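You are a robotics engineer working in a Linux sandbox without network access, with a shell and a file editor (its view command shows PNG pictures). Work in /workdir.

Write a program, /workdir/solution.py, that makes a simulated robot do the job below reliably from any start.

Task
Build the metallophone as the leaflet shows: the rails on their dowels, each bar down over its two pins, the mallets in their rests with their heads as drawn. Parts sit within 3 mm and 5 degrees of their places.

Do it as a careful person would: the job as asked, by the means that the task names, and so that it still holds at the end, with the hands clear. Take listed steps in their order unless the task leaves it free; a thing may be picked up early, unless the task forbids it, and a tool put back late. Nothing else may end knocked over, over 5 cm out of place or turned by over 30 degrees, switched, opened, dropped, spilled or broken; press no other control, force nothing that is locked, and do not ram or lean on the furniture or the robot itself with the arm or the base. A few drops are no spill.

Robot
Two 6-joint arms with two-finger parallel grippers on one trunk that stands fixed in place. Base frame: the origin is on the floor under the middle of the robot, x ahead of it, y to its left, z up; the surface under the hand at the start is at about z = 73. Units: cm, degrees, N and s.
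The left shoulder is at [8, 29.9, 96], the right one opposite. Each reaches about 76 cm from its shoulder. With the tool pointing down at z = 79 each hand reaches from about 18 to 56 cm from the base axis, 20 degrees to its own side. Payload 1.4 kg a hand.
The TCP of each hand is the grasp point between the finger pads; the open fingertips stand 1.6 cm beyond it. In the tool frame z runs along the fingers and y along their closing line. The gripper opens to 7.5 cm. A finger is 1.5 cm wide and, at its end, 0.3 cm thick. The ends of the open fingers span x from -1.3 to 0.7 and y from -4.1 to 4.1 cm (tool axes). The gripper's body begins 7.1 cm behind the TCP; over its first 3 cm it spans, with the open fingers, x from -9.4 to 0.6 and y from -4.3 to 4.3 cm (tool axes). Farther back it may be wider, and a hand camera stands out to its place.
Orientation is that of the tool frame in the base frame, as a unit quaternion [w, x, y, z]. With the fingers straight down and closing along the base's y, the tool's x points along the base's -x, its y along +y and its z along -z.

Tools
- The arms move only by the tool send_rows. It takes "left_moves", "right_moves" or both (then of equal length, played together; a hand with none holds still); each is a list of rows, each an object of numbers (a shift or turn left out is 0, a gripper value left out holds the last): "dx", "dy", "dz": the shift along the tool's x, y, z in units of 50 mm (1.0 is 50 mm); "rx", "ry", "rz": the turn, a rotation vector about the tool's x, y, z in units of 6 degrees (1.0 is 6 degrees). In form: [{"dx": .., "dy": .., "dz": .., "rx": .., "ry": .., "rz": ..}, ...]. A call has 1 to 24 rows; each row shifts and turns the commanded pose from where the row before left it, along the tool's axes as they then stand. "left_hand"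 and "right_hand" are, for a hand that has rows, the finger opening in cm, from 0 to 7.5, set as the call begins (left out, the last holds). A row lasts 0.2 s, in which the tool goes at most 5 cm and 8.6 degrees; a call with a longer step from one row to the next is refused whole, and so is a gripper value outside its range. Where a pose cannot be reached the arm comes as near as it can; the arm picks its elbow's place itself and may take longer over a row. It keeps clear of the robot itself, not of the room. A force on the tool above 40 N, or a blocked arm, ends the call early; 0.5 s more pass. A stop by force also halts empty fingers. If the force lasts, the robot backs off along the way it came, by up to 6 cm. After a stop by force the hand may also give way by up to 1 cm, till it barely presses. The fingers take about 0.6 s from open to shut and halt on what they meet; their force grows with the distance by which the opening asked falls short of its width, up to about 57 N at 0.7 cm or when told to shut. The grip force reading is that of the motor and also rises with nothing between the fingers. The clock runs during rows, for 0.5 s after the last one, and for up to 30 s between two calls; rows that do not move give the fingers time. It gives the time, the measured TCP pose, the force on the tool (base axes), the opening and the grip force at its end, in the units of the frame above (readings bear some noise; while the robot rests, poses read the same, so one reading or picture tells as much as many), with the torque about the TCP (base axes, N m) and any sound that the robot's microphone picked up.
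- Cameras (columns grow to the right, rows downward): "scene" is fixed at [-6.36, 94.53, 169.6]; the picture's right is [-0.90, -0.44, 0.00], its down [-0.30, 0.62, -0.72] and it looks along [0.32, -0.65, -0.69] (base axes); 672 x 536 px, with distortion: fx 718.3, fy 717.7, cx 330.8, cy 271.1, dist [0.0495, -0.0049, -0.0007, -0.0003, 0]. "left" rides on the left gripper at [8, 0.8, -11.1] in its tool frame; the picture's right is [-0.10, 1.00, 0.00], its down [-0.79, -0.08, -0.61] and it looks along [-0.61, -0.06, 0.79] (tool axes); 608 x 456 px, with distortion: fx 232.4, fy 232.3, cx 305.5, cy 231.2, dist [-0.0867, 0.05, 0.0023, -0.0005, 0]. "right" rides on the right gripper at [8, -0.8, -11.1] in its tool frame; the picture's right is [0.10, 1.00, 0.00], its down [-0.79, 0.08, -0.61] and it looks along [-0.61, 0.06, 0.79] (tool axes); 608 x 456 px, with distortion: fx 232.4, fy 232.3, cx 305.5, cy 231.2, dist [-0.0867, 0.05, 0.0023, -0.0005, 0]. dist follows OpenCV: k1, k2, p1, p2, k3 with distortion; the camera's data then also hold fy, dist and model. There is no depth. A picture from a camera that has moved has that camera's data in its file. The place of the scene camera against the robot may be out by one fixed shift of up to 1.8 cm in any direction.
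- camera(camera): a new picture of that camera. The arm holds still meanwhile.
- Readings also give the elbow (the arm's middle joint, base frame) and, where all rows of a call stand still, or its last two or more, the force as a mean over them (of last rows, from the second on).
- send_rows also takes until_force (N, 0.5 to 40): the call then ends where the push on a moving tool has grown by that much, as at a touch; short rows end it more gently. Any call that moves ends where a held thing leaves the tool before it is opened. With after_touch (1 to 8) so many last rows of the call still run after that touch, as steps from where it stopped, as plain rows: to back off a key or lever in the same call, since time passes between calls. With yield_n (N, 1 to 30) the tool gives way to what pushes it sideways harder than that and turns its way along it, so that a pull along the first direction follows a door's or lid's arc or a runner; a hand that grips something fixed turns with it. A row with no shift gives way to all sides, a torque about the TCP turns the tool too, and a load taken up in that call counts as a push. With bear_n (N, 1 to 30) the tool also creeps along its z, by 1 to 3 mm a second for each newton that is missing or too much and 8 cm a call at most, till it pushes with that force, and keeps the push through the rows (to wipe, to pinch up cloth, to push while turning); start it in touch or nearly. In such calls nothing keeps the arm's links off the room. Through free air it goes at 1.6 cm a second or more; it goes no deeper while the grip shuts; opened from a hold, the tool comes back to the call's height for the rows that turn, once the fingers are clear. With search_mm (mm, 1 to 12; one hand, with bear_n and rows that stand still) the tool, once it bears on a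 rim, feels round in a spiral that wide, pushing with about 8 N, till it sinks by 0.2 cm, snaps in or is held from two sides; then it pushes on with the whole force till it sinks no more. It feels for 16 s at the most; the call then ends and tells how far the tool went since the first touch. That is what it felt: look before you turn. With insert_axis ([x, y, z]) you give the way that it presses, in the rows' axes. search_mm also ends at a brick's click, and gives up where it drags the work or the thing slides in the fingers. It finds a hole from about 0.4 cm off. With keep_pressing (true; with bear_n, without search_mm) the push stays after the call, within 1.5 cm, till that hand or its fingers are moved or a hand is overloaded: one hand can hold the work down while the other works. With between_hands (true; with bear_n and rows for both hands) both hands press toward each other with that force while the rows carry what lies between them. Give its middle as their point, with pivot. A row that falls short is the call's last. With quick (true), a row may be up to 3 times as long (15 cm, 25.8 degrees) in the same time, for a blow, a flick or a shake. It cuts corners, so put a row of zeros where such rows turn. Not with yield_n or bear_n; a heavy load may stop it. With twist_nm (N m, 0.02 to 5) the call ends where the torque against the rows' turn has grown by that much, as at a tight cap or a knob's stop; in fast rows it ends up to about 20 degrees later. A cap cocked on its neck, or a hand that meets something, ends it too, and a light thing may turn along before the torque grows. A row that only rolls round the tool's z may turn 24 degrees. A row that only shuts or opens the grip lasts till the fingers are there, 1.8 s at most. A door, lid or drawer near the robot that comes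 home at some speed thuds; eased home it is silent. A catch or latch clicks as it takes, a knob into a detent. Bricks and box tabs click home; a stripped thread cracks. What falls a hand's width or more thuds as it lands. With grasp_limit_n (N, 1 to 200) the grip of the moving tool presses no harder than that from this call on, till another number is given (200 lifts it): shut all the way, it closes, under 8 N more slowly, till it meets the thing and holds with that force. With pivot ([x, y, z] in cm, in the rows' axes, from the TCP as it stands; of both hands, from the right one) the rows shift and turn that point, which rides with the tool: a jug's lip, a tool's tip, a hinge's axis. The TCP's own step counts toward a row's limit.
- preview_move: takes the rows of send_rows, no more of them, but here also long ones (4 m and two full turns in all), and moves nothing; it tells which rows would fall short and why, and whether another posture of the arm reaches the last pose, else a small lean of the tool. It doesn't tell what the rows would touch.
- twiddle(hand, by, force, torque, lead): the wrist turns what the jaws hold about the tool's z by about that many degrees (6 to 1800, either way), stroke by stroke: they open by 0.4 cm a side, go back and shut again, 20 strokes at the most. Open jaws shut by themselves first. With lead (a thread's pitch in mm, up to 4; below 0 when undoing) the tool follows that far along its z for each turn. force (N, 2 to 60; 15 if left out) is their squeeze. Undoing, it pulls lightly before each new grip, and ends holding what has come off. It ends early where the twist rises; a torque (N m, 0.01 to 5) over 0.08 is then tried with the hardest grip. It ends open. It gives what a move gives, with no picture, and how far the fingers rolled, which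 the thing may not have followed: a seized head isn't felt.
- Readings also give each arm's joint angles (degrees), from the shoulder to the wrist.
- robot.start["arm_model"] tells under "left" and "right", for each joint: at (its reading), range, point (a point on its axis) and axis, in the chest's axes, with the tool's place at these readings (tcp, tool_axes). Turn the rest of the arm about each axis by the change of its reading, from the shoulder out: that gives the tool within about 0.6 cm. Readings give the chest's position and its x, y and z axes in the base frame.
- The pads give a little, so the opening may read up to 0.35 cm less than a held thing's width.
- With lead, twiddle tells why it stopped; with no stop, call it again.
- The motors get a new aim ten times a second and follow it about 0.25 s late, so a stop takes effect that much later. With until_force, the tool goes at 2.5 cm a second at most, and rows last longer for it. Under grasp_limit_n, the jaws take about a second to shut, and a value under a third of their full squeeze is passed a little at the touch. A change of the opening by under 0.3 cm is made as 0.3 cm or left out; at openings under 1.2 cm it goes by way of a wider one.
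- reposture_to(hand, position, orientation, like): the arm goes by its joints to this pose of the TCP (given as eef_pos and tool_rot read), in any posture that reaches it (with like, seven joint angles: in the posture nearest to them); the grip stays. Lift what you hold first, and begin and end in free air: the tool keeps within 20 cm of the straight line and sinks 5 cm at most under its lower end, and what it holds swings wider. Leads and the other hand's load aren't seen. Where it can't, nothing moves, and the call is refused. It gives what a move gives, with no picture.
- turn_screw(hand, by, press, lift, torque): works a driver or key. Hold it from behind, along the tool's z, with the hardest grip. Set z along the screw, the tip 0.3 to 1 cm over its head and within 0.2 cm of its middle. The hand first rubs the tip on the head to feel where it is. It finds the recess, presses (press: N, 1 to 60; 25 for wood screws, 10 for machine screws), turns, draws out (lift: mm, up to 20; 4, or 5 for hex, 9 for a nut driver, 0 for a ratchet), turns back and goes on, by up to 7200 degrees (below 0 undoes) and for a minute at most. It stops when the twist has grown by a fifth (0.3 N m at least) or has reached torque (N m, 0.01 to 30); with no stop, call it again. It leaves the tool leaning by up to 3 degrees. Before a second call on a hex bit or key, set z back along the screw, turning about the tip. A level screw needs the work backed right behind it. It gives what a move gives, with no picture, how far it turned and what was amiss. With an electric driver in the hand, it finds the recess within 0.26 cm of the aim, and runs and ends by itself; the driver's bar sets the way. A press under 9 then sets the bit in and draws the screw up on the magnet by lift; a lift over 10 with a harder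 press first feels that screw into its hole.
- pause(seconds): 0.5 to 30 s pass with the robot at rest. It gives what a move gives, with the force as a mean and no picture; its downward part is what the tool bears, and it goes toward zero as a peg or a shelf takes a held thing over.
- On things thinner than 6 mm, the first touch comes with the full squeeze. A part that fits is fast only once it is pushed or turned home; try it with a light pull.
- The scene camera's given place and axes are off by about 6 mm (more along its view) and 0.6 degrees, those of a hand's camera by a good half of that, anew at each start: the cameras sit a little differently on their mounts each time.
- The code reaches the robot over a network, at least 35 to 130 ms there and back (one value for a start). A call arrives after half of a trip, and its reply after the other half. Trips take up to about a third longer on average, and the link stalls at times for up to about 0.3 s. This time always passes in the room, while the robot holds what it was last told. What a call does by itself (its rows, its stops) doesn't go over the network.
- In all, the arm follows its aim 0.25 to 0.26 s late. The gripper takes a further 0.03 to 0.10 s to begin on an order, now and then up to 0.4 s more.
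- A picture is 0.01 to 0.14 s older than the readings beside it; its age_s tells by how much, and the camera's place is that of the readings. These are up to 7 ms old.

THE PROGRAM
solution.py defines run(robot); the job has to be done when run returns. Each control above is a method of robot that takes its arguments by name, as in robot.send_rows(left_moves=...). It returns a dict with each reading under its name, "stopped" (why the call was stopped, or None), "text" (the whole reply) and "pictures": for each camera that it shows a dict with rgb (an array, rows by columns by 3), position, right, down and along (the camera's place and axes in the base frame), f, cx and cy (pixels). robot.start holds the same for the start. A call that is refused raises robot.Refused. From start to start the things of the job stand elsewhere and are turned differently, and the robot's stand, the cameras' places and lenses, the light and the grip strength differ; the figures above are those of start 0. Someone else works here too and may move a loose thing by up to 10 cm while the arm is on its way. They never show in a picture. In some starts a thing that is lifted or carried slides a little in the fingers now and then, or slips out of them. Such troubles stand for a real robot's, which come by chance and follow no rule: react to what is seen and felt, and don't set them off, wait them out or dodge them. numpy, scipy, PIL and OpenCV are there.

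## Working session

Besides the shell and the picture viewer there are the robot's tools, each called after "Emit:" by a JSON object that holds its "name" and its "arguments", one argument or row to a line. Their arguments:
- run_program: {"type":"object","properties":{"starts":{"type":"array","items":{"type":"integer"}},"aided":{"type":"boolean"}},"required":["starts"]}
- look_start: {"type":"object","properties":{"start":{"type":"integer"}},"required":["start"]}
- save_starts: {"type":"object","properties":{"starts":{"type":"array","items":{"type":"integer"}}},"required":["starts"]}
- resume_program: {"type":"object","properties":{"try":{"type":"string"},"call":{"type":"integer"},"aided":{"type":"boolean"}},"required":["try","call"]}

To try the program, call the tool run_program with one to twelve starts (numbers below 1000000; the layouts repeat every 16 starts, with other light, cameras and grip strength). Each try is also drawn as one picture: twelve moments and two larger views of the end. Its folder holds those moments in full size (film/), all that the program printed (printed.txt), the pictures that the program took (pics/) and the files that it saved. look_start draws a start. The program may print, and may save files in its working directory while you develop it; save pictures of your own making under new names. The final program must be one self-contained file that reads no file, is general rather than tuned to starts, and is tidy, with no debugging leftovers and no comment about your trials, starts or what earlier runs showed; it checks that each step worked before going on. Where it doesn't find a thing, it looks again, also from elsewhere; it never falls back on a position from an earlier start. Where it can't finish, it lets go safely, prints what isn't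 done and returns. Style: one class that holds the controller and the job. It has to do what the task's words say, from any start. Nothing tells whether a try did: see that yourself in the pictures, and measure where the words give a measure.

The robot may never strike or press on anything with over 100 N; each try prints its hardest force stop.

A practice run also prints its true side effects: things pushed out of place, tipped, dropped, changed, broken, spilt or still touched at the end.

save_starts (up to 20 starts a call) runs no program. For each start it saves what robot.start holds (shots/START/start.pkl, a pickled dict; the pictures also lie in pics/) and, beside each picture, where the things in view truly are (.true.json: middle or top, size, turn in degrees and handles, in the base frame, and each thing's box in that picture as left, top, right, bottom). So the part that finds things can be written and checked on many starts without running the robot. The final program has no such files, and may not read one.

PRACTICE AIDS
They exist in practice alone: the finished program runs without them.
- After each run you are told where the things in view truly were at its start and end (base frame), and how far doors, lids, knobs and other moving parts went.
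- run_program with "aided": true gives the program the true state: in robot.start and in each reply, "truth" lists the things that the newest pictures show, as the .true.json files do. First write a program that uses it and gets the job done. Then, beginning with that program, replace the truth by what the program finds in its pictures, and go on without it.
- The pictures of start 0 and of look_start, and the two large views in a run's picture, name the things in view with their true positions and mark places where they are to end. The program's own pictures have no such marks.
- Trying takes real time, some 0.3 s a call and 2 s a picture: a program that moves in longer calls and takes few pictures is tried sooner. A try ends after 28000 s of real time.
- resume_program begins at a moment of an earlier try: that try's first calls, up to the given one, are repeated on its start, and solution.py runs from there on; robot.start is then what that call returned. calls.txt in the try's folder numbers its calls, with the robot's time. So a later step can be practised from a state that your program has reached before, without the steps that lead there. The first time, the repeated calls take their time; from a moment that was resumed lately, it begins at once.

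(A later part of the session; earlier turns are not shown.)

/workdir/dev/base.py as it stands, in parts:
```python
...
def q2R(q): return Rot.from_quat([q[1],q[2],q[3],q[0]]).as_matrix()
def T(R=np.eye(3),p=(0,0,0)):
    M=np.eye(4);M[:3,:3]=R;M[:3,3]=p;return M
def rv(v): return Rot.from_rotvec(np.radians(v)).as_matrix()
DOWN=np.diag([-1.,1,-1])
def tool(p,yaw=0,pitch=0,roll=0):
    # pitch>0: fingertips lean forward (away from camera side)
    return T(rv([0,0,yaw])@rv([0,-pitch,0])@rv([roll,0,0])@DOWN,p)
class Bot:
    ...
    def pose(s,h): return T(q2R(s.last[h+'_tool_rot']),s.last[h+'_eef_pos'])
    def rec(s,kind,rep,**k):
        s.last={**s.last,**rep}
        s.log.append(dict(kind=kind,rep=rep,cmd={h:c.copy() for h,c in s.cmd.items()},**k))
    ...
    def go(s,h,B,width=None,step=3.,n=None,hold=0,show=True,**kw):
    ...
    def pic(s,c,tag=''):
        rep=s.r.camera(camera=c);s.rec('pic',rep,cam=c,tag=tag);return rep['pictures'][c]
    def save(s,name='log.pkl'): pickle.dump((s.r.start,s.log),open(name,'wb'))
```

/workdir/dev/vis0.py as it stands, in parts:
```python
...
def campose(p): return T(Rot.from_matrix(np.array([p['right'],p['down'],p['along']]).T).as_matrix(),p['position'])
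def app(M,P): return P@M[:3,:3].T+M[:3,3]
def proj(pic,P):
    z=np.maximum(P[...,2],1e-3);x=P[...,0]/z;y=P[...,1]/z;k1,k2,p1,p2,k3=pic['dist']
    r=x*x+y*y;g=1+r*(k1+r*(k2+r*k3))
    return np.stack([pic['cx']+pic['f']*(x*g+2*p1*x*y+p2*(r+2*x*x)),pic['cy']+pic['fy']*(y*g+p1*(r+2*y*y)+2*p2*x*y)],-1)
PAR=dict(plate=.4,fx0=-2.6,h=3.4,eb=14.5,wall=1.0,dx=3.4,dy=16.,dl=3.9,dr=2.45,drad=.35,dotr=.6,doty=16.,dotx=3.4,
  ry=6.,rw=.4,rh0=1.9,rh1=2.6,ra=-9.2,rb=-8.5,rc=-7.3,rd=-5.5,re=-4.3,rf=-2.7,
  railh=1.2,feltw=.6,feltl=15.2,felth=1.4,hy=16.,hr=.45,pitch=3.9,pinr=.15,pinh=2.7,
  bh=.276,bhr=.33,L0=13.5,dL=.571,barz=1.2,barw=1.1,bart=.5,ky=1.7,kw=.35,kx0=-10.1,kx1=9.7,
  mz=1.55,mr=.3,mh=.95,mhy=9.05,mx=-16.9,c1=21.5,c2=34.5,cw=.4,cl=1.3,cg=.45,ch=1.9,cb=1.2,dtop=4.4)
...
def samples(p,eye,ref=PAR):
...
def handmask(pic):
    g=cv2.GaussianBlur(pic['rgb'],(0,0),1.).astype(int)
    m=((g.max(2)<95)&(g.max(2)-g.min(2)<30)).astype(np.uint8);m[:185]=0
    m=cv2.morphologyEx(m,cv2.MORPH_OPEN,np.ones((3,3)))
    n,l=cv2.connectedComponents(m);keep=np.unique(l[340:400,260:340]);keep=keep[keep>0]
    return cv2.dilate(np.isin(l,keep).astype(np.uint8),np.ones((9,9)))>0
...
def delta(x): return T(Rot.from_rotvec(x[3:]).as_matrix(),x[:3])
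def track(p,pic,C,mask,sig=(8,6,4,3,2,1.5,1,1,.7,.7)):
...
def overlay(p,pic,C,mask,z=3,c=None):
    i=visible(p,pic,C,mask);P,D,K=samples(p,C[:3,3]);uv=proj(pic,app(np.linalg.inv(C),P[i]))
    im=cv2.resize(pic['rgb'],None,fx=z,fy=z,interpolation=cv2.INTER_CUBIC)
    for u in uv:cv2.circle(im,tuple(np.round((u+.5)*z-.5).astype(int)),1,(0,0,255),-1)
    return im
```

View /workdir/v/a.png

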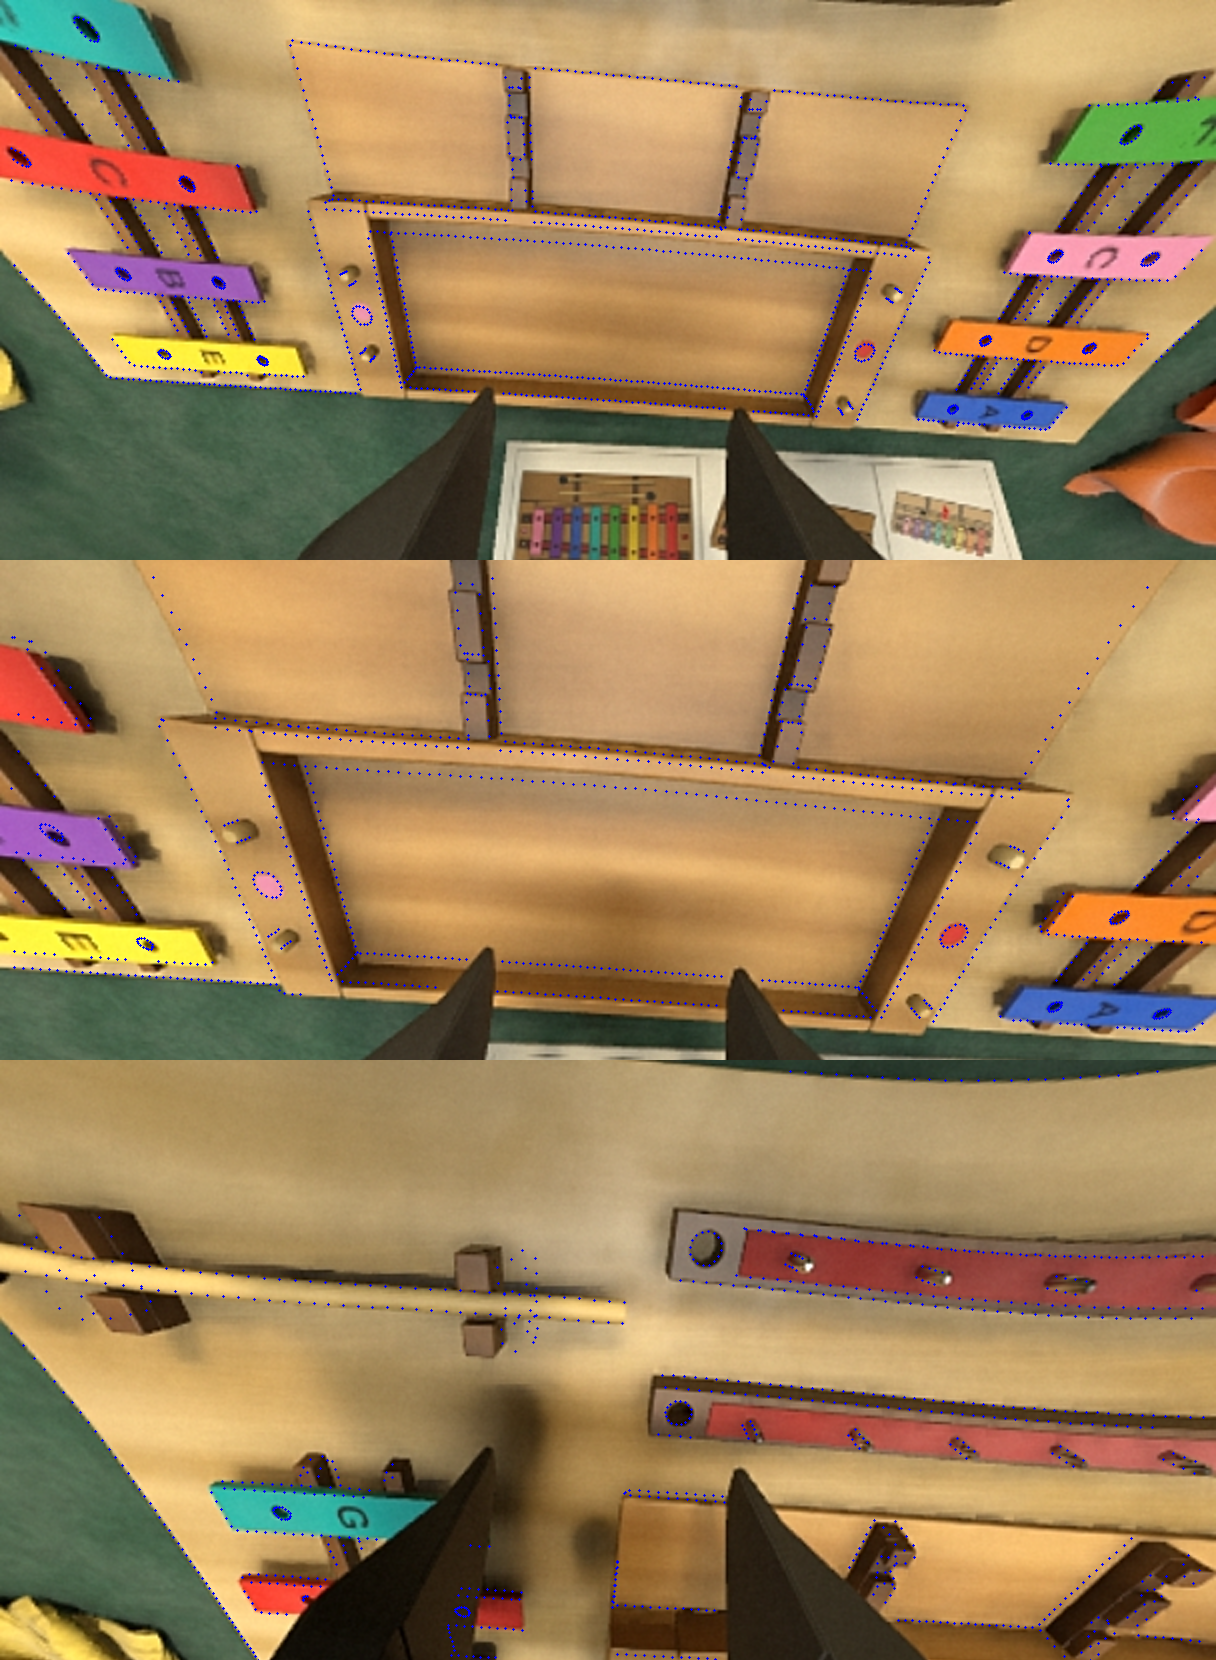

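```bash
cd /workdir; cat >> dev/base.py <<'EOF'
SIDE={'left':1,'right':-1}
def fk(h,q):
    az,a2,a4,a5,b,c=q
    R=rv([0,0,az]);p=np.array([6,30*SIDE[h],96.])+R@[2,0,0]
    R=R@rv([0,a2,0]);p=p+R@[0,0,26.4]
    R=R@rv([0,a4-90,0]);p=p+R@[24.5,0,6.0]
    R=R@rv([0,a5-90,0]);p=p+R@[0,0,-7.41]
    R=R@rv([b,0,0])@DOWN@rv([0,0,c])
    return T(R,p+R@[4.4,0,16.63])
def ik(h,M):
    W=M[:3,3]-M[:3,:3]@[4.4,0,16.63]-[6,30*SIDE[h],96.]
    az=np.degrees(np.arctan2(W[1],W[0]));R=rv([0,0,-az])@M[:3,:3]@DOWN
    s,b,c=Rot.from_matrix(R).as_euler('YXZ',degrees=True)
    r=np.hypot(W[0],W[1])-2+7.41*np.sin(np.radians(s));z=W[2]+7.41*np.cos(np.radians(s))
    l2=np.hypot(24.5,6);k=(r*r+z*z-26.4**2-l2**2)/(2*26.4*l2)
    if abs(k)>1:return None
    e=np.arccos(k);a2=np.degrees(np.arctan2(r,z)-np.arctan2(l2*np.sin(e),26.4+l2*np.cos(e)))
    a4=np.degrees(e+np.arctan2(6,24.5))
    return np.array([az,a2,a4,s+180-a2-a4,b,-c])
def joints(h,rep):
    j=rep[h+'_joint angles'];m=-SIDE[h]
    return np.array([m*j[0],j[1],j[3],j[4],-m*(j[5]-90),m*j[6]])
def okq(q): return q is not None and q[2]>22 and abs(q[3])<85 and abs(q[5])<114 and q[2]<170
EOF
cat > dev/e2.py <<'EOF'
def run(robot):
    np.set_printoptions(suppress=True,linewidth=200,precision=2)
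    b=Bot(robot)
    bx,by=36.5,-6
    def view(h,p,yaw=0,pitch=0,roll=0,**k):
        M=tool(p,yaw,pitch,roll)
        for t in range(0,40,3):
            az=np.degrees(np.arctan2(p[1]-30*SIDE[h],p[0]-6))
            N=T(rv(-t*np.array([-np.sin(np.radians(az)),np.cos(np.radians(az)),0]))@M[:3,:3],p)
            if okq(ik(h,N)):break
        else: print('skip',p,yaw,pitch);return
        b.go(h,N,hold=1,show=False,**k);b.pic(h)
    b.go('left',tool([22,42,96]))
    h='right'
    b.go(h,tool([38,-14,90],0,5))
    B=tool([42,-14,84]);b.go(h,B,hold=2);q0=ik(h,B)
    seq=list(np.arange(0,1.6,.25))+list(np.arange(1.25,-1.6,-.25))+list(np.arange(-1.25,.1,.25))
    sg=np.array([1,-1,1,1,1,1])
    for i,d in enumerate(seq):
        rep=b.go(h,fk(h,q0+d*sg),show=False);e=(ik(h,b.pose(h))-q0)*sg
        rep=b.r.pause(seconds=.5);b.rec('pause',rep);print('%.2f'%d,e,(ik(h,b.pose(h))-q0)*sg-e,(joints(h,rep)-q0)*sg)
        if i%2==0:b.pic(h,'fr')
    for w in (7.5,5,3.5,2.2,.6): view(h,[38,-34,88],0,0,width=w)
    b.go(h,b.cmd[h],width=7.5)
    for a in [([44,-34,80],0),([42,-34,80],60),([40,-34,80],100),([40,-30,80],-90),([27,-28,80],-90),([27,-30,80],90),([27,-32,81],0),([26,-16,80],0),([28,-14,80],90),([28,-8,80],90),
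              ([34,-8,82],90),([38,-12,82],30),([42,-20,82],0),([46,-20,81.5],0,15),([46,-18,82],90),([46,-6,82],90,10),([46,-6,82],0,25),([46,-8,82],-50,0),([38,-6,82],-40),([36,-10,88],0),([34,-20,92],0)]:
        view(h,*a)
    b.go(h,tool([22,-42,96]))
    h='left'
    b.go(h,tool([36,22,90]))
    for w in (7.5,5,3.5,2.2,.6): view(h,[38,22,88],0,0,width=w)
    b.go(h,b.cmd[h],width=7.5)
    for a in [([44,22,80],0),([42,22,80],-90),([42,22,80],90),([27,22,80],-90),([27,20,80],90),([26,8,80],0),([28,0,80],-90),([38,0,82],-90),([38,2,82],-30),([46,8,81.5],0),([46,4,82],-90),([46,6,82],30),([46,0,82],0,25),([46,0,90],0,25),([53,-2,88],0,35),([56,-4,86],-20,40),([46,0,92],0,25),([34,10,92],0)]:
        view(h,*a)
    b.pic('scene')
    b.save()
EOF
cat dev/base.py dev/e2.py > solution.py
python3 - <<'EOF'
import sys;sys.path.insert(0,'dev')
from base import *
np.set_printoptions(suppress=True,linewidth=200,precision=2)
for i in (0,2,5,9):
  s=pickle.load(open(f'shots/{i}/start.pkl','rb'))
  for h in SIDE:
    P=T(q2R(s[h+'_tool_rot']),s[h+'_eef_pos']);q=ik(h,P)
    print(q-joints(h,s),np.abs(fk(h,q)-P).max())
M=tool([40,0,80],30,20,10);print(np.abs(fk('left',ik('left',M))-M).max())
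EOF
```

```text
[ 0.07 -0.03 -0.04 -0.04 -0.03  0.07] 3.552713678800501e-15
[ 0.04  0.09 -0.01  0.06 -0.01 -0.08] 7.105427357601002e-15
[-0.01  0.06 -0.19  0.19 -0.05 -0.05] 6.661338147750939e-16
[-0.05 -0.08  0.09  0.02  0.   -0.06] 2.842170943040401e-14
[-0.   -0.   -0.07  0.01 -0.03 -0.12] 4.354155924701786e-16
[ 0.01 -0.07  0.02  0.04  0.06 -0.1 ] 1.4210854715202004e-14
[-0.08  0.07 -0.07  0.07  0.05 -0.08] 1.4210854715202004e-14
[ 0.07  0.02 -0.03  0.03 -0.01  0.05] 2.842170943040401e-14
1.4210854715202004e-14
```

Emit:
{"name": "run_program", "arguments": {
  "starts": [7]
}}

```text
start 7: the program ran to its end; ended at 172 s after 174 calls; force stops 0; side effects: none; picture: runs/004_start7/film.png
truly, at the start (base frame, cm): pin rail middle [28.7, -6.0, 75.3], turned -90.0 degrees; pin rail middle [23.5, -6.0, 75.3], turned -90.0 degrees; tone bar middle [39.4, -34.5, 75.3], turned 0.0 degrees; tone bar middle [44.8, 22.5, 75.3], turned 0.0 degrees; tone bar middle [50.2, -34.5, 75.3], turned 0.0 degrees; tone bar middle [34.0, 22.5, 75.3], turned 0.0 degrees; tone bar middle [34.0, -34.5, 75.3], turned 0.0 degrees; tone bar middle [50.2, 22.5, 75.3], turned 0.0 degrees; tone bar middle [44.8, -34.5, 75.3], turned 0.0 degrees; tone bar middle [39.4, 22.5, 75.3], turned 0.0 degrees; lesson mallet middle [25.4, 22.0, 75.4], turned 90.0 degrees; lesson mallet middle [25.4, -34.0, 75.4], turned -90.0 degrees; metallophone work board middle [36.5, -6.0, 74.4], turned -90.0 degrees; metallophone sound box middle [42.3, -6.0, 76.2], turned -90.0 degrees; metallophone leaflet middle [66.5, 7.0, 86.3], turned -88.0 degrees
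truly, at the end (base frame, cm): pin rail middle [28.7, -6.0, 75.3], turned -90.0 degrees; pin rail middle [23.5, -6.0, 75.3], turned -90.0 degrees; tone bar middle [39.4, -34.5, 75.3], turned 0.0 degrees; tone bar middle [44.8, 22.5, 75.3], turned 0.0 degrees; tone bar middle [50.2, -34.5, 75.3], turned 0.0 degrees; tone bar middle [34.0, 22.5, 75.3], turned 0.0 degrees; tone bar middle [34.0, -34.5, 75.3], turned 0.0 degrees; tone bar middle [50.2, 22.5, 75.3], turned 0.0 degrees; tone bar middle [44.8, -34.5, 75.3], turned 0.0 degrees; tone bar middle [39.4, 22.5, 75.3], turned 0.0 degrees; lesson mallet middle [25.4, 22.0, 75.4], turned 90.0 degrees; lesson mallet middle [25.4, -34.0, 75.4], turned -90.0 degrees; metallophone sound box middle [42.3, -6.0, 76.2], turned -90.0 degrees; metallophone work board middle [36.5, -6.0, 74.4], turned -90.0 degrees; metallophone leaflet middle [66.5, 7.0, 86.3], turned -88.0 degrees; yellow choir t-shirt middle [53.0, -60.4, 76.3], its own corners (two of the hem, then the upper outer ends) [[46.4, -60.7, 73.1], [52.1, -60.9, 73.1], [55.8, -70.2, 73.1], [47.3, -52.6, 73.6]], the middle of its top edge [61.2, -61.0, 73.2], 20% lying open
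.49 1.3  1.39]
1.25 [1.33 1.05 1.32 1.35 1.18 1.43] [-0.01  0.01  0.01 -0.01 -0.   -0.01] [1.29 0.99 1.29 1.39 1.2  1.39]
1.00 [1.22 1.04 1.32 1.02 1.05 1.33] [ 0.01  0.04  0.07 -0.03  0.    0.01] [1.29 0.99 1.29 1.09 1.   1.29]
0.75 [1.05 0.88 0.87 1.1  0.95 1.16] [ 0.01 -0.02 -0.06  0.04  0.    0.01] [0.99 0.89 0.89 1.09 1.   1.19]
0.50 [0.75 0.77 0.98 0.31 0.84 1.09] [ 0.01  0.02  0.04 -0.01  0.    0.01] [0.69 0.79 1.09 0.29 0.9  0.99]
0.25 [0.48 0.53 0.36 0.25 0.4  0.48] [ 0.02 -0.    0.04  0.02  0.15 -0.1 ] [0.49 0.49 0.29 0.29 0.5  0.39]
0.00 [0.34 0.29 0.26 0.05 0.26 0.22] [-0.11  0.03 -0.04  0.07 -0.   -0.11] [0.29 0.29 0.19 0.09 0.2  0.19]
-0.25 [-0.    0.01 -0.12  0.03 -0.04 -0.  ] [ 0.02  0.01  0.02 -0.01 -0.    0.02] [-0.01  0.09 -0.01 -0.11 -0.   -0.01]
-0.50 [-0.22 -0.32 -0.38 -0.18 -0.34 -0.22] [-0.03  0.02  0.01 -0.03  0.11 -0.03] [-0.31 -0.31 -0.41 -0.21 -0.3  -0.31]
-0.75 [-0.58 -0.75 -0.93 -0.23 -0.53 -0.47] [ 0.01 -0.02 -0.06  0.04 -0.    0.01] [-0.61 -0.71 -0.91 -0.21 -0.5  -0.51]
-1.00 [-0.88 -0.93 -0.72 -1.09 -0.58 -0.66] [-0.01  0.06  0.06 -0.11 -0.04 -0.01] [-0.91 -0.91 -0.61 -1.21 -0.6  -0.71]
-1.25 [-1.14 -0.92 -0.79 -1.3  -0.81 -0.91] [ 0.01 -0.   -0.02  0.02 -0.    0.01] [-1.11 -0.91 -0.81 -1.21 -0.8  -0.91]
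-1.50 [-1.36 -1.22 -1.14 -1.29 -1.05 -1.26] [-0.08 -0.01 -0.01  0.04 -0.1  -0.2 ] [-1.41 -1.21 -1.11 -1.31 -1.2  -1.51]
-1.25 [-1.34 -1.13 -1.02 -1.31 -1.05 -1.46] [ 0.04 -0.06 -0.1   0.08 -0.11  0.04] [-1.31 -1.21 -1.11 -1.31 -1.1  -1.41]
-1.00 [-1.02 -1.16 -1.06 -1.24 -1.17 -1.14] [-0.   -0.03 -0.03 -0.    0.   -0.  ] [-1.01 -1.21 -1.11 -1.21 -1.1  -1.11]
-0.75 [-0.92 -1.31 -1.17 -0.33 -0.8  -1.04] [ 0.01  0.09  0.13 -0.15 -0.04  0.01] [-0.91 -1.21 -1.01 -0.51 -0.9  -1.01]
-0.50 [-0.66 -1.15 -0.89 -0.31 -0.51 -0.78] [ 0.05 -0.01 -0.04 -0.08 -0.04  0.05] [-0.61 -1.21 -0.91 -0.41 -0.6  -0.71]
-0.25 [-0.28 -0.58 -0.23 -0.5  -0.55 -0.4 ] [-0.03 -0.04 -0.01  0.07  0.04 -0.03] [-0.31 -0.71 -0.31 -0.41 -0.6  -0.41]
0.00 [ 0.01 -0.61 -0.29  0.07 -0.34 -0.22] [-0.   -0.02 -0.04  0.02 -0.   -0.  ] [-0.01 -0.61 -0.31  0.09 -0.3  -0.21]
77 r t61.0 cmd [ 38. -34.  88.] err [ 0.04  0.08 -0.12] [-0.3  0.3  0. ] F [0.4, 0.0, -0.1] w 7.49 
122 r t106.6 cmd [ 22. -42.  96.] err [28.85 20.51 -3.42] [ 0.2 -1.1 63.6] F [-1.6, -0.1, -0.9] w 7.49 
123 l t109.0 cmd [36. 22. 90.] err [-0.06  0.05  0.1 ] [-0.3  0.1  0.1] F [-3.1, 1.1, -0.7] w 7.49 
134 l t116.3 cmd [38. 22. 88.] err [ 0.01 -0.15  0.08] [-0.2  0.2  0.2] F [0.3, -0.1, -0.2] w 7.49
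```

```bash
cd /workdir; head -9 runs/004_start7/printed.txt; python3 - <<'EOF'
import sys;sys.path.insert(0,'dev')
from base import *
np.set_printoptions(suppress=True,linewidth=200,precision=1)
s,l=pickle.load(open('runs/004_start7/log.pkl','rb'))
for i,e in enumerate(l):
    if e['kind']=='move' and i>66:
        h=e['hand'];r=e['rep'];P=T(q2R(r[h+'_tool_rot']),r[h+'_eef_pos']);B=e['cmd'][h]
        x=[t for t in r['text'].split('\n') if ':' in t and not t.startswith(('clock','left_','right_','chest')) and 'allow' not in t]
        q=ik(h,B)
        if x or i>130: print(i,h[0],B[:3,3],P[:3,3]-B[:3,3],joints(h,r),joints(h,r)-q if q is not None else None,x)
EOF
```

```text
1 l t2.6 cmd [22. 42. 96.] err [-0.01  0.07  0.  ] [ 0.3  0.2 -0.1] F [-0.4, -1.0, -0.8] w 7.49 
2 r t4.2 cmd [ 38. -14.  90.] err [-0.12  0.15  0.23] [ 0.2 -0.  -0.1] F [-2.1, 0.1, 0.1] w 7.49 
3 r t5.7 cmd [ 42. -14.  84.] err [-0.31  0.2   0.07] [-0.2 -0.3 -0.3] F [-1.7, 0.0, 0.2] w 7.49 
0.00 [ 0.5   0.8   1.12 -0.55 -0.34  0.84] [0. 0. 0. 0. 0. 0.] [ 0.49  0.79  1.09 -0.61 -0.3   0.79]
0.25 [0.61 0.32 0.27 0.05 0.   0.61] [-0.04 -0.05 -0.04  0.09  0.04 -0.04] [ 0.59  0.29  0.29  0.09 -0.    0.49]
0.50 [0.78 0.21 0.52 0.52 0.09 0.55] [-0.03  0.02  0.01 -0.1  -0.04 -0.03] [ 0.69  0.29  0.69  0.29 -0.    0.59]
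0.75 [0.92 0.29 0.71 0.48 0.24 0.69] [0. 0. 0. 0. 0. 0.] [0.89 0.39 0.79 0.39 0.2  0.69]
1.00 [0.8  0.53 1.1  0.76 0.68 1.02] [ 0.18  0.   -0.04  0.    0.11  0.06] [0.99 0.49 0.99 0.79 0.7  1.09]
1.25 [1.14 0.68 1.01 1.23 1.03 1.24] [ 0.04 -0.06  0.01 -0.07 -0.   -0.08] [1.19 0.59 0.99 1.19 1.   1.19]
83 r [ 40. -30.  80.] [-0.1 -3.3 -0.2] [   1.1   24.   120.    36.5   -0.3 -117.4] [   8.5   -3.7    6.5   -2.3   -0.3 -200. ] ['right hand out of reach, approached as far as the arm can: row 4 (row 4: joint 6 at its end (1 is at the shoulder); short by 0.0 cm and 7.0 degrees)']
84 r [ 40. -30.  80.] [-0.1 -3.3 -0.2] [   1.2   23.9  120.    36.5   -0.3 -117.4] [   8.6   -3.8    6.5   -2.3   -0.3 -200. ] ['right hand out of reach, approached as far as the arm can: row 1 (row 1: joint 6 at its end (1 is at the shoulder); short by 0.2 cm and 7.0 degrees)']
88 r [ 27. -30.  80.] [25.1  1.4 -0.4] [   6.7   46.7   81.6   52.2   -0.2 -117.3] [ -5.1  42.2 -64.1  22.4  -0.2 -39.1] ['right hand out of reach, approached as far as the arm can: row 2 (row 2: joint 6 at its end (1 is at the shoulder); short by 0.1 cm and 7.0 degrees)']
89 r [ 27. -30.  80.] [25.1  1.4 -0.4] [   6.8   46.8   81.5   52.3   -0.4 -117.6] [ -5.   42.3 -64.2  22.5  -0.4 -39.4] ['right hand out of reach, approached as far as the arm can: row 1 (row 1: joint 6 at its end (1 is at the shoulder); short by 0.2 cm and 7.0 degrees)']
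101 r [ 38. -12.  82.] [12.   4.9 -0.4] [ 31.1  76.2  20.   83.7  -0.5 -43. ] [  1.7  38.1 -70.9  32.6  -0.5 -42.4] ['right hand out of reach, approached as far as the arm can: row 8 (row 8: joint 4 at its end (1 is at the shoulder); short by 0.3 cm and 3.0 degrees)']
103 r [ 42. -20.  82.] [ 8.  12.7 -0.5] [ 30.9  76.2  20.3  83.7  -0.5 -42.6] [ 17.   37.1 -68.8  31.9  -0.5 -56.5] ['right hand out of reach, approached as far as the arm can: row 1 (row 1: joint 4 at its end (1 is at the shoulder); short by 1.6 cm and 5.0 degrees)']
107 r [ 46. -18.  82.] [ 3.2 15.  -0.8] [  36.1   57.3   57.9   65.1    0.9 -117.4] [ 13.8  14.8 -25.3  10.8   0.9 -49.7] ['right hand out of reach, approached as far as the arm can: row 13 (row 13: joint 6 at its end (1 is at the shoulder); short by 0.1 cm and 7.0 degrees)']
121 r [ 22. -42.  96.] [28.9 20.5 -3.4] [ 14.7  53.9  38.1  87.    0.5 -48.9] [ 45.2  61.4 -78.1  15.6   0.5 -18.4] ['right hand out of reach, approached as far as the arm can: row 4 (row 4: joint 4 at its end (1 is at the shoulder); short by 2.8 cm and 0.0 degrees)']
131 l [38. 22. 88.] [ 0.  -0.2  0.1] [-12.5  25.5  96.   58.6  -0.2 -12.7] [-0.1  0.2 -0.5  0.4 -0.2 -0.3] []
133 l [38. 22. 88.] [ 0.  -0.1  0.1] [-12.5  25.5  96.   58.6  -0.2 -12.7] [-0.1  0.2 -0.5  0.4 -0.2 -0.3] []
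134 l [44. 22. 80.] [-0.1 -0.1  0.2] [-10.7  43.9  85.3  50.8  -0.2 -10.9] [-0.  -0.3  0.1  0.1 -0.2 -0.2] []
136 l [42. 22. 80.] [-0.1  0.2 -0.2] [-18.8  34.9 102.2  43.4   0.1  71. ] [ 0.2  0.5 -0.1  0.2  0.1  0. ] []
138 l [42. 22. 80.] [-0.1  0.  -0.2] [ -5.7  33.4 104.7  42.4   0.  -81.4] [ 0.   2.4 -3.4  1.5  0.  14.3] []
139 l [42. 22. 80.] [-0.2  0.  -0.3] [ -5.8  31.6 108.   41.1   0.2 -95.5] [-0.1  0.6 -0.1  0.2  0.2  0.2] []
141 l [27. 22. 80.] [ 1.2  0.1 -0. ] [-27.6  14.  134.1  32.3  -0.1  48.1] [  3.    3.8  -4.8   1.4  -0.1 -11.3] []
142 l [27. 22. 80.] [-0.1  0.1 -0.1] [-30.3  10.5 138.9  31.    0.   59. ] [ 0.3  0.3 -0.   0.1  0.  -0.4] []
144 l [27. 20. 80.] [0.1 0.1 0. ] [-14.3   7.6 142.1  30.6   0.  -90. ] [ 0.6  2.5 -3.   0.7  0.  14.9] []
145 l [27. 20. 80.] [ 0.   0.1 -0. ] [ -14.6    5.5  144.7   30.2    0.  -104.4] [ 0.3  0.4 -0.4  0.3  0.   0.5] []
147 l [26.  8. 80.] [0.1 0.2 0.1] [-41.7  24.8 117.8  37.2   0.  -42. ] [ 0.3 -0.4  0.3 -0.1  0.   0. ] []
149 l [28.  0. 80.] [0.1 0.  0.2] [-57.2  39.4  93.3  47.2  -0.1  32.4] [ 0.2 -0.2 -0.1  0.2 -0.1 -0.2] []
151 l [38.  0. 82.] [ 0.  -0.1 -0. ] [-47.1  50.9  68.1  60.5   0.   42.8] [-0.  -0.4  0.8 -0.9  0.  -0.1] []
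153 l [38.  2. 82.] [-0.1  0.  -0.3] [-40.3  51.5  67.8  61.3   0.1  -9.9] [-0.2  0.6 -0.2  0.2  0.1  0.2] []
155 l [46.   8.  81.5] [ 0.1 -0.1  0.1] [-26.5  59.1  53.4  67.2   0.1 -26.1] [-0.1  0.  -0.4  0.1  0.1  0.3] []
157 l [46.  4. 82.] [-0.   0.3 -0.4] [-37.   62.1  48.   70.6   0.   52.4] [ 0.2  0.8 -0.5  0.4  0.  -0.4] []
159 l [46.  6. 82.] [-0.2 -0.  -0.5] [-26.6  58.   56.   67.1   0.  -56.3] [-0.1  1.2 -1.   0.9  0.   0.2] []
161 l [46.  0. 82.] [-0.1  0.2 -0.5] [-38.9  47.7  75.2  38.2  15.2 -36.7] [ 0.2  1.  -0.8  0.8 -0.2 -0.4] []
163 l [46.  0. 90.] [-0.   0.1 -0.7] [-38.8  43.2  65.2  52.4  15.2 -36.6] [ 0.3  0.5  0.7 -0.5 -0.2 -0.3] []
165 l [53. -2. 88.] [-0.  -0.4  0. ] [-38.1  54.4  50.9  45.9  20.4 -33. ] [-0.2  0.7 -1.4  0.8 -0.2 -0.4] []
167 l [56. -4. 86.] [ 0.1 -0.1  0.3] [-36.2  55.6  55.8  29.4  10.7 -12.7] [-0.1  0.  -0.5  0.2  0.4 -0.2] []
169 l [46.  0. 92.] [ 0.1 -0.1 -0.5] [-39.1  43.8  59.2  57.7  15.4 -36.3] [-0.   1.2 -0.9  0.3 -0.   0. ] []
171 l [34. 10. 92.] [ 0.  -0.  -0.2] [-31.8  25.2  87.8  67.2   0.1 -32.1] [-0.1  0.2  0.2 -0.2  0.1 -0.4] []
```

```bash
cd /workdir; cat > dev/ba.py <<'EOF'
import sys,pickle,json;sys.path.insert(0,'dev')
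from vis0 import *
from PIL import Image
np.set_printoptions(suppress=True,linewidth=200,precision=2)
pics=[]
for f in('003','004'):
    s,l=pickle.load(open(f'runs/{f}_start7/log.pkl','rb'));last=s
    for e in l:
        if e['kind']!='pic':last=e['rep']
        elif e['cam']!='scene':pics.append(dict(e['rep']['pictures'][e['cam']],cam=e['cam'],tag=e['tag'],rep=last))
p=dict(PAR,c1=22.5,c2=33.5,ky=2.0,kw=.4,kx0=-10.2,kx1=9.8,fx0=-2.4,wall=1.0,cw=.45)
K=T(p=[42.3,-6,73.9])
for q in pics:
    q['m']=handmask(q);q['C0']=np.linalg.inv(K)@campose(q)
    C=q['C0'].copy()
    if q['cam']=='right':
        C[:3,:3]=Rot.from_rotvec([0,0,-1.4],degrees=True).as_matrix()@C[:3,:3];C[0,3]+=.3
    q['C']=track(p,q,C,q['m'],sig=(12,12,8,8,6,4,3,2) if q['cam']=='left' else (6,4,3,2))[0]
names=[k for k in p if k not in('pinh','dtop','barz','mx','mhy')]
use=[q for i,q in enumerate(pics) if q['tag']!='fr']
for rnd,sg in enumerate((3,3,2,2,1.5,1,1,.7,.7)):
    H=np.eye(len(names))*30;g=np.zeros(len(names));tot=[]
    for q in use:
        q['C'],i,u,n,c,r=track(p,q,q['C'],q['m'],sig=(sg,));C=q['C'];Ci=np.linalg.inv(C)
        P=samples(p,C[:3,3])[0][i];Q=app(Ci,P);u0=proj(q,Q);r=((u-u0)*n).sum(1)
        A=np.stack([((proj(q,app(np.linalg.inv(delta(e*1e-4)),Q))-u0)*n).sum(1)/1e-4 for e in np.eye(6)],1)
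        if q is use[0]:
            base=samples(p,C[:3,3])[0];dP=[(samples({**p,k:p[k]+1e-3},C[:3,3])[0]-base)/1e-3 for k in names]
            rad=[j for j,k in enumerate(names) if k in('drad','pinr','mr','mh')]
        for j in rad:dP[j]=(samples({**p,names[j]:p[names[j]]+1e-3},C[:3,3])[0]-samples(p,C[:3,3])[0])/1e-3
        B=np.stack([((proj(q,app(Ci,P+1e-3*d[i]))-u0)*n).sum(1)/1e-3 for d in dP],1)
        w=np.sqrt(c)[:,None];A=A*w;B=B*w;r=r*w[:,0]
        B=B-A@np.linalg.lstsq(A,B,rcond=None)[0];H+=B.T@B;g+=B.T@r;tot.append((c.mean(),np.sqrt((r**2).sum()/c.sum())))
    x=np.linalg.solve(H,g)*1.3
    for k,v in zip(names,x):p[k]+=v
    print(rnd,np.mean(tot,0),np.abs(x).max(),flush=True)
print({k:round(float(v),3) for k,v in p.items()})
for q in pics:
    q['C'],i,u,n,c,r=track(p,q,q['C'],q['m'],sig=(3,2,1,.7));q['q']=c.mean()
pickle.dump((p,pics),open('dev/ba.pkl','wb'))
print(np.array([q['q'] for q in pics]))
EOF
time python3 dev/ba.py
```

```text
0 [0.84 1.27] 0.12145058889652713
1 [0.85 1.15] 0.1054034036222858
2 [0.81 0.87] 0.11268436082357705
3 [0.82 0.83] 0.12296898096709918
4 [0.8  0.67] 0.10054482197460211
5 [0.76 0.54] 0.04779759236924991
6 [0.77 0.51] 0.0355658700572997
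7 [0.72 0.46] 0.025820293396755102
8 [0.73 0.45] 0.022616311548133705
{'plate': 0.748, 'fx0': -2.965, 'h': 3.236, 'eb': 14.375, 'wall': 0.707, 'dx': 3.216, 'dy': 15.815, 'dl': 3.871, 'dr': 2.488, 'drad': 0.365, 'dotr': 0.586, 'doty': 15.935, 'dotx': 3.272, 'ry': 6.007, 'rw': 0.479, 'rh0': 1.922, 'rh1': 2.609, 'ra': -9.173, 'rb': -8.291, 'rc': -7.315, 'rd': -5.48, 're': -4.511, 'rf': -3.002, 'railh': 1.359, 'feltw': 0.598, 'feltl': 14.8, 'felth': 1.584, 'hy': 15.808, 'hr': 0.451, 'pitch': 3.854, 'pinr': 0.062, 'pinh': 2.7, 'bh': 0.277, 'bhr': 0.323, 'L0': 13.492, 'dL': 0.572, 'barz': 1.2, 'barw': 1.096, 'bart': 0.47, 'ky': 1.804, 'kw': 0.371, 'kx0': -10.271, 'kx1': 9.969, 'mz': 1.615, 'mr': 0.285, 'mh': 0.928, 'mhy': 9.05, 'mx': -16.9, 'c1': 22.521, 'c2': 33.545, 'cw': 0.47, 'cl': 1.553, 'cg': 0.354, 'ch': 1.849, 'cb': 1.127, 'dtop': 4.4}
[0.83 0.82 0.83 0.81 0.82 0.75 0.81 0.82 0.79 0.81 0.84 0.84 0.84 0.81 0.81 0.81 0.81 0.82 0.81 0.82 0.81 0.81 0.8  0.81 0.81 0.8  0.82 0.83 0.83 0.83 0.83 0.79 0.78 0.8  0.79 0.79 0.76 0.76 0.81
 0.82 0.47 0.8  0.8  0.8  0.61 0.75 0.47 0.8  0.82 0.8  0.78 0.83 0.8  0.8  0.81 0.81 0.8  0.73 0.78 0.81 0.42 0.36 0.42 0.78 0.78 0.42 0.82 0.74 0.8  0.56 0.37 0.78 0.44 0.46 0.54]
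real	1m46.407s
user	2m38.819s
sys	0m1.261s
```

```bash
cd /workdir; cat > dev/t2.py <<'EOF'
import sys,pickle,json;sys.path.insert(0,'dev')
from vis0 import *
from base import *
from PIL import Image
np.set_printoptions(suppress=True,linewidth=200,precision=2)
p,pics=pickle.load(open('dev/ba.pkl','rb'))
for k,q in enumerate(pics):
    if k<13:continue
    C,C0=q['C'],q['C0'];h=q['cam'];r=q['rep'];P=T(q2R(r[h+'_tool_rot']),np.array(r[h+'_eef_pos'])-[42.3,-6,73.9])
    Pt=C@np.linalg.inv(C0)@P
    print(k,h[0],joints(h,r).round(0),'cam',C[:3,3]-C0[:3,3],'tcp',Pt[:3,3]-P[:3,3],Rot.from_matrix(C[:3,:3]@C0[:3,:3].T).as_rotvec(degrees=True),'%.2f'%q['q'])
o=[overlay(p,pics[k],pics[k]['C'],pics[k]['m'],3) for k in (2,5)]
Image.fromarray(np.vstack([o[0][:760,300:1800],o[1][100:900,:1500]])).save('v/a.png')
EOF
python3 dev/t2.py
```

```text
13 r [22. 41. 81. 58. -0. 22.] cam [ 0.39  0.11 -0.03] tcp [ 0.41 -0.27 -0.03] [-0.93 -0.05 -1.46] 0.81
14 r [22. 41. 81. 59. -0. 22.] cam [ 0.46 -0.03 -0.06] tcp [ 0.5  -0.45 -0.05] [-0.96 -0.13 -1.69] 0.81
15 r [23. 41. 81. 59.  1. 23.] cam [ 0.47  0.02 -0.08] tcp [ 0.51 -0.4  -0.07] [-0.98 -0.16 -1.65] 0.81
16 r [23. 40. 82. 60.  1. 23.] cam [ 0.51 -0.01 -0.09] tcp [ 0.56 -0.44 -0.08] [-1.   -0.18 -1.7 ] 0.81
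17 r [23. 40. 82. 59.  1. 23.] cam [ 0.41  0.07 -0.03] tcp [ 0.43 -0.32 -0.04] [-0.97 -0.03 -1.53] 0.82
18 r [22. 41. 81. 59.  1. 23.] cam [ 0.41  0.13 -0.  ] tcp [ 0.43 -0.25 -0.01] [-0.91 -0.02 -1.49] 0.81
19 r [22. 41. 80. 58.  0. 22.] cam [0.4  0.1  0.01] tcp [ 0.41 -0.27  0.01] [-0.86 -0.01 -1.47] 0.82
20 r [21. 42. 80. 58. -0. 21.] cam [0.38 0.13 0.01] tcp [ 0.39 -0.24 -0.  ] [-0.84  0.04 -1.46] 0.81
21 r [21. 42. 80. 57. -1. 21.] cam [0.38 0.11 0.  ] tcp [ 0.38 -0.26 -0.02] [-0.8   0.07 -1.46] 0.81
22 r [20. 43. 79. 57. -1. 20.] cam [ 0.41  0.07 -0.  ] tcp [ 0.4  -0.29 -0.02] [-0.75  0.1  -1.51] 0.80
23 r [21. 43. 79. 57. -1. 20.] cam [ 0.47 -0.05 -0.01] tcp [ 0.47 -0.45 -0.02] [-0.83  0.07 -1.68] 0.81
24 r [21. 43. 79. 58. -1. 21.] cam [ 0.46 -0.02 -0.01] tcp [ 0.48 -0.43 -0.01] [-0.91 -0.03 -1.66] 0.81
25 r [22. 42. 80. 58. -0. 21.] cam [ 0.51 -0.04 -0.05] tcp [ 0.52 -0.46 -0.06] [-0.94  0.   -1.68] 0.80
26 r [-6. 24. 98. 57. -1. -6.] cam [0.47 0.21 0.14] tcp [ 0.48 -0.01  0.15] [-0.05 -0.02 -1.49] 0.82
27 r [-6. 24. 98. 58. -0. -6.] cam [0.49 0.17 0.11] tcp [ 0.5  -0.04  0.11] [ 0.01  0.01 -1.51] 0.83
28 r [-6. 24. 98. 58. -0. -6.] cam [0.5  0.16 0.13] tcp [ 0.49 -0.05  0.11] [ 0.05  0.13 -1.54] 0.83
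29 r [-6. 24. 98. 58. -0. -6.] cam [0.5  0.16 0.13] tcp [ 0.48 -0.05  0.11] [ 0.05  0.16 -1.53] 0.83
30 r [-6. 24. 98. 58. -0. -6.] cam [0.52 0.14 0.13] tcp [ 0.49 -0.05  0.1 ] [ 0.08  0.21 -1.52] 0.83
31 r [-6. 42. 88. 50. -0. -6.] cam [0.47 0.09 0.16] tcp [ 0.46 -0.19  0.13] [-0.14  0.17 -1.82] 0.79
32 r [ -1.  35. 102.  44.   0. -60.] cam [0.11 0.06 0.06] tcp [0.22 0.03 0.07] [ 0.36  0.54 -1.72] 0.78
33 r [  1.  26. 116.  38.  -0. -99.] cam [-0.12 -0.08  0.04] tcp [-0.03  0.07  0.13] [ 0.45  0.67 -1.68] 0.80
34 r [   1.   24.  120.   36.   -0. -117.] cam [-0.13 -0.21  0.  ] tcp [-0.07 -0.01  0.1 ] [ 0.33  0.76 -1.72] 0.79
35 r [   6.   47.   80.   53.   -0. -112.] cam [-0.1  -0.25 -0.2 ] tcp [-0.12 -0.09 -0.09] [ 0.13  1.22 -1.8 ] 0.79
36 r [   7.   47.   82.   52.   -0. -118.] cam [-0.11 -0.3  -0.17] tcp [-0.15 -0.12 -0.05] [ 0.15  1.21 -1.73] 0.76
37 r [  3.  65.  43.  72.  -1. -32.] cam [0.32 0.26 0.07] tcp [0.37 0.11 0.04] [ 0.04  0.38 -1.45] 0.76
38 r [ 20.  47.  82.  52.  -0. -14.] cam [0.25 0.03 0.03] tcp [ 0.37 -0.24 -0.02] [-0.47  0.08 -1.64] 0.81
39 r [ 28.  39.  95.  46.  -0. -96.] cam [-0.01 -0.34 -0.08] tcp [-0.   -0.31 -0.07] [-0.65  0.86 -1.65] 0.82
40 r [ 37.  39.  96.  46.  -0. -88.] cam [ 2.14 -1.13 -0.73] tcp [ 1.23 -0.73 -0.01] [ 1.95  5.14 -0.37] 0.47
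41 r [ 36.  48.  73.  59.  -0. -88.] cam [-0.03 -0.23 -0.14] tcp [-0.03 -0.27 -0.16] [-0.9   0.78 -1.48] 0.80
42 r [ 31.  76.  20.  84.  -0. -43.] cam [-0.07  0.   -0.12] tcp [ 0.03 -0.17 -0.22] [-0.67  0.39 -1.36] 0.80
43 r [ 31.  76.  20.  84.  -0. -43.] cam [-0.07  0.05 -0.11] tcp [ 0.05 -0.11 -0.21] [-0.66  0.32 -1.34] 0.80
44 r [ 31.  64.  44.  61.   9. -42.] cam [0.43 0.18 0.86] tcp [ 0.44 -0.14  0.5 ] [-2.04  0.16 -0.17] 0.61
45 r [  36.   57.   58.   65.    1. -117.] cam [-0.04 -0.53 -0.47] tcp [-0.17 -0.51 -0.38] [-1.05  1.09 -1.58] 0.75
46 r [  46.   48.   73.   62.   10. -108.] cam [-1.13 -0.66  0.92] tcp [-0.12 -0.12  0.22] [ 0.65 -4.88 -2.85] 0.47
47 r [ 43.  37.  95.  24.  10. -19.] cam [ 0.08 -0.12 -0.13] tcp [ 0.21 -0.32 -0.36] [-0.91  0.8  -1.16] 0.80
48 r [40. 61. 49. 69.  1. 26.] cam [ 0.34  0.02 -0.3 ] tcp [ 0.44 -0.4  -0.33] [-1.23 -0.21 -1.37] 0.82
49 r [39. 42. 86. 52.  1. 15.] cam [ 0.34  0.13 -0.25] tcp [ 0.47 -0.27 -0.3 ] [-1.14 -0.19 -1.48] 0.80
50 r [ 37.  36.  81.  62.   1. -27.] cam [ 0.09  0.11 -0.02] tcp [ 0.25 -0.11 -0.13] [-0.76  0.15 -1.41] 0.78
51 r [ 25.  45.  57.  78.   1. -39.] cam [0.05 0.29 0.1 ] tcp [0.2  0.12 0.02] [-0.52  0.18 -1.38] 0.83
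52 l [-12.  25.  96.  58.  -0. -13.] cam [ 0.74  0.66 -0.01] tcp [ 0.15  0.86 -0.42] [ 1.5   2.92 -0.69] 0.80
53 l [-13.  25.  96.  58.  -0. -13.] cam [ 0.8   0.68 -0.  ] tcp [ 0.2   0.88 -0.43] [ 1.47  2.99 -0.67] 0.80
54 l [-12.  25.  96.  58.  -0. -13.] cam [ 0.82  0.68 -0.  ] tcp [ 0.22  0.89 -0.43] [ 1.51  3.   -0.68] 0.81
55 l [-13.  26.  96.  59.  -0. -13.] cam [ 0.87  0.71 -0.02] tcp [ 0.26  0.91 -0.44] [ 1.45  3.03 -0.65] 0.81
56 l [-12.  26.  96.  59.  -0. -13.] cam [ 0.83  0.69 -0.02] tcp [ 0.22  0.89 -0.44] [ 1.49  3.02 -0.68] 0.80
57 l [-11.  44.  85.  51.  -0. -11.] cam [0.85 0.47 0.03] tcp [ 0.22  0.68 -0.41] [ 1.49  3.14 -0.67] 0.73
58 l [-19.  35. 102.  43.   0.  71.] cam [ 1.16 -0.08 -0.31] tcp [ 0.54  0.35 -0.55] [ 2.13  2.74 -0.55] 0.78
59 l [ -6.  32. 108.  41.   0. -96.] cam [-0.17  0.22 -0.79] tcp [-0.69  0.39 -0.68] [ 0.92  3.17 -0.65] 0.81
60 l [-30.  10. 139.  31.   0.  59.] cam [ 0.52  0.91 -0.61] tcp [ 0.54  1.   -0.68] [ 0.49 -0.27 -0.26] 0.42
61 l [ -15.    6.  145.   30.    0. -104.] cam [-1.85  0.45 -0.99] tcp [-1.24  0.8  -0.67] [ 1.97 -2.16 -1.35] 0.36
62 l [-42.  25. 118.  37.   0. -42.] cam [1.4  3.41 0.66] tcp [0.53 2.69 0.15] [-1.71  4.11 -2.9 ] 0.42
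63 l [-57.  39.  93.  47.  -0.  32.] cam [ 1.56  0.57 -0.12] tcp [ 1.34  1.29 -0.6 ] [ 3.61  0.81 -0.46] 0.78
64 l [-47.  51.  68.  60.   0.  43.] cam [ 1.41  0.2  -0.18] tcp [ 1.    0.87 -0.6 ] [ 3.32  1.58 -0.76] 0.78
65 l [-40.  52.  68.  61.   0. -10.] cam [ 1.21  2.02 -1.43] tcp [ 0.75  1.77 -1.57] [-0.71  1.92 -1.02] 0.42
66 l [-26.  59.  53.  67.   0. -26.] cam [ 0.75  0.77 -0.2 ] tcp [ 0.28  1.16 -0.55] [ 2.49  2.34 -0.74] 0.82
67 l [-37.  62.  48.  71.   0.  52.] cam [ 1.29  0.27 -0.25] tcp [ 0.84  0.85 -0.6 ] [ 2.91  2.   -0.44] 0.74
68 l [-27.  58.  56.  67.   0. -56.] cam [ 0.32  1.04 -0.4 ] tcp [-0.09  1.4  -0.54] [ 2.34  2.34 -0.83] 0.80
69 l [-39.  48.  75.  38.  15. -37.] cam [ 0.82  0.05 -0.95] tcp [ 0.69  0.41 -1.19] [ 3.24  1.05 -0.21] 0.56
70 l [-39.  43.  65.  52.  15. -37.] cam [ 1.5   2.78 -0.5 ] tcp [ 1.01  1.98 -1.17] [-1.79  3.51 -2.85] 0.37
71 l [-38.  54.  51.  46.  20. -33.] cam [ 0.89  0.97 -0.27] tcp [ 0.61  1.16 -1.02] [ 3.3   3.16 -0.43] 0.78
72 l [-36.  56.  56.  29.  11. -13.] cam [-23.15  -2.83   3.65] tcp [-22.01   1.56   9.76] [ 22.27 -31.3   18.3 ] 0.44
73 l [-39.  44.  59.  58.  15. -36.] cam [1.7  0.84 0.4 ] tcp [ 1.08  0.72 -0.59] [ 1.41  4.75 -1.46] 0.46
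74 l [-32.  25.  88.  67.   0. -32.] cam [0.33 2.66 0.38] tcp [-0.06  2.36  0.13] [-0.03  1.81 -2.12] 0.54
```

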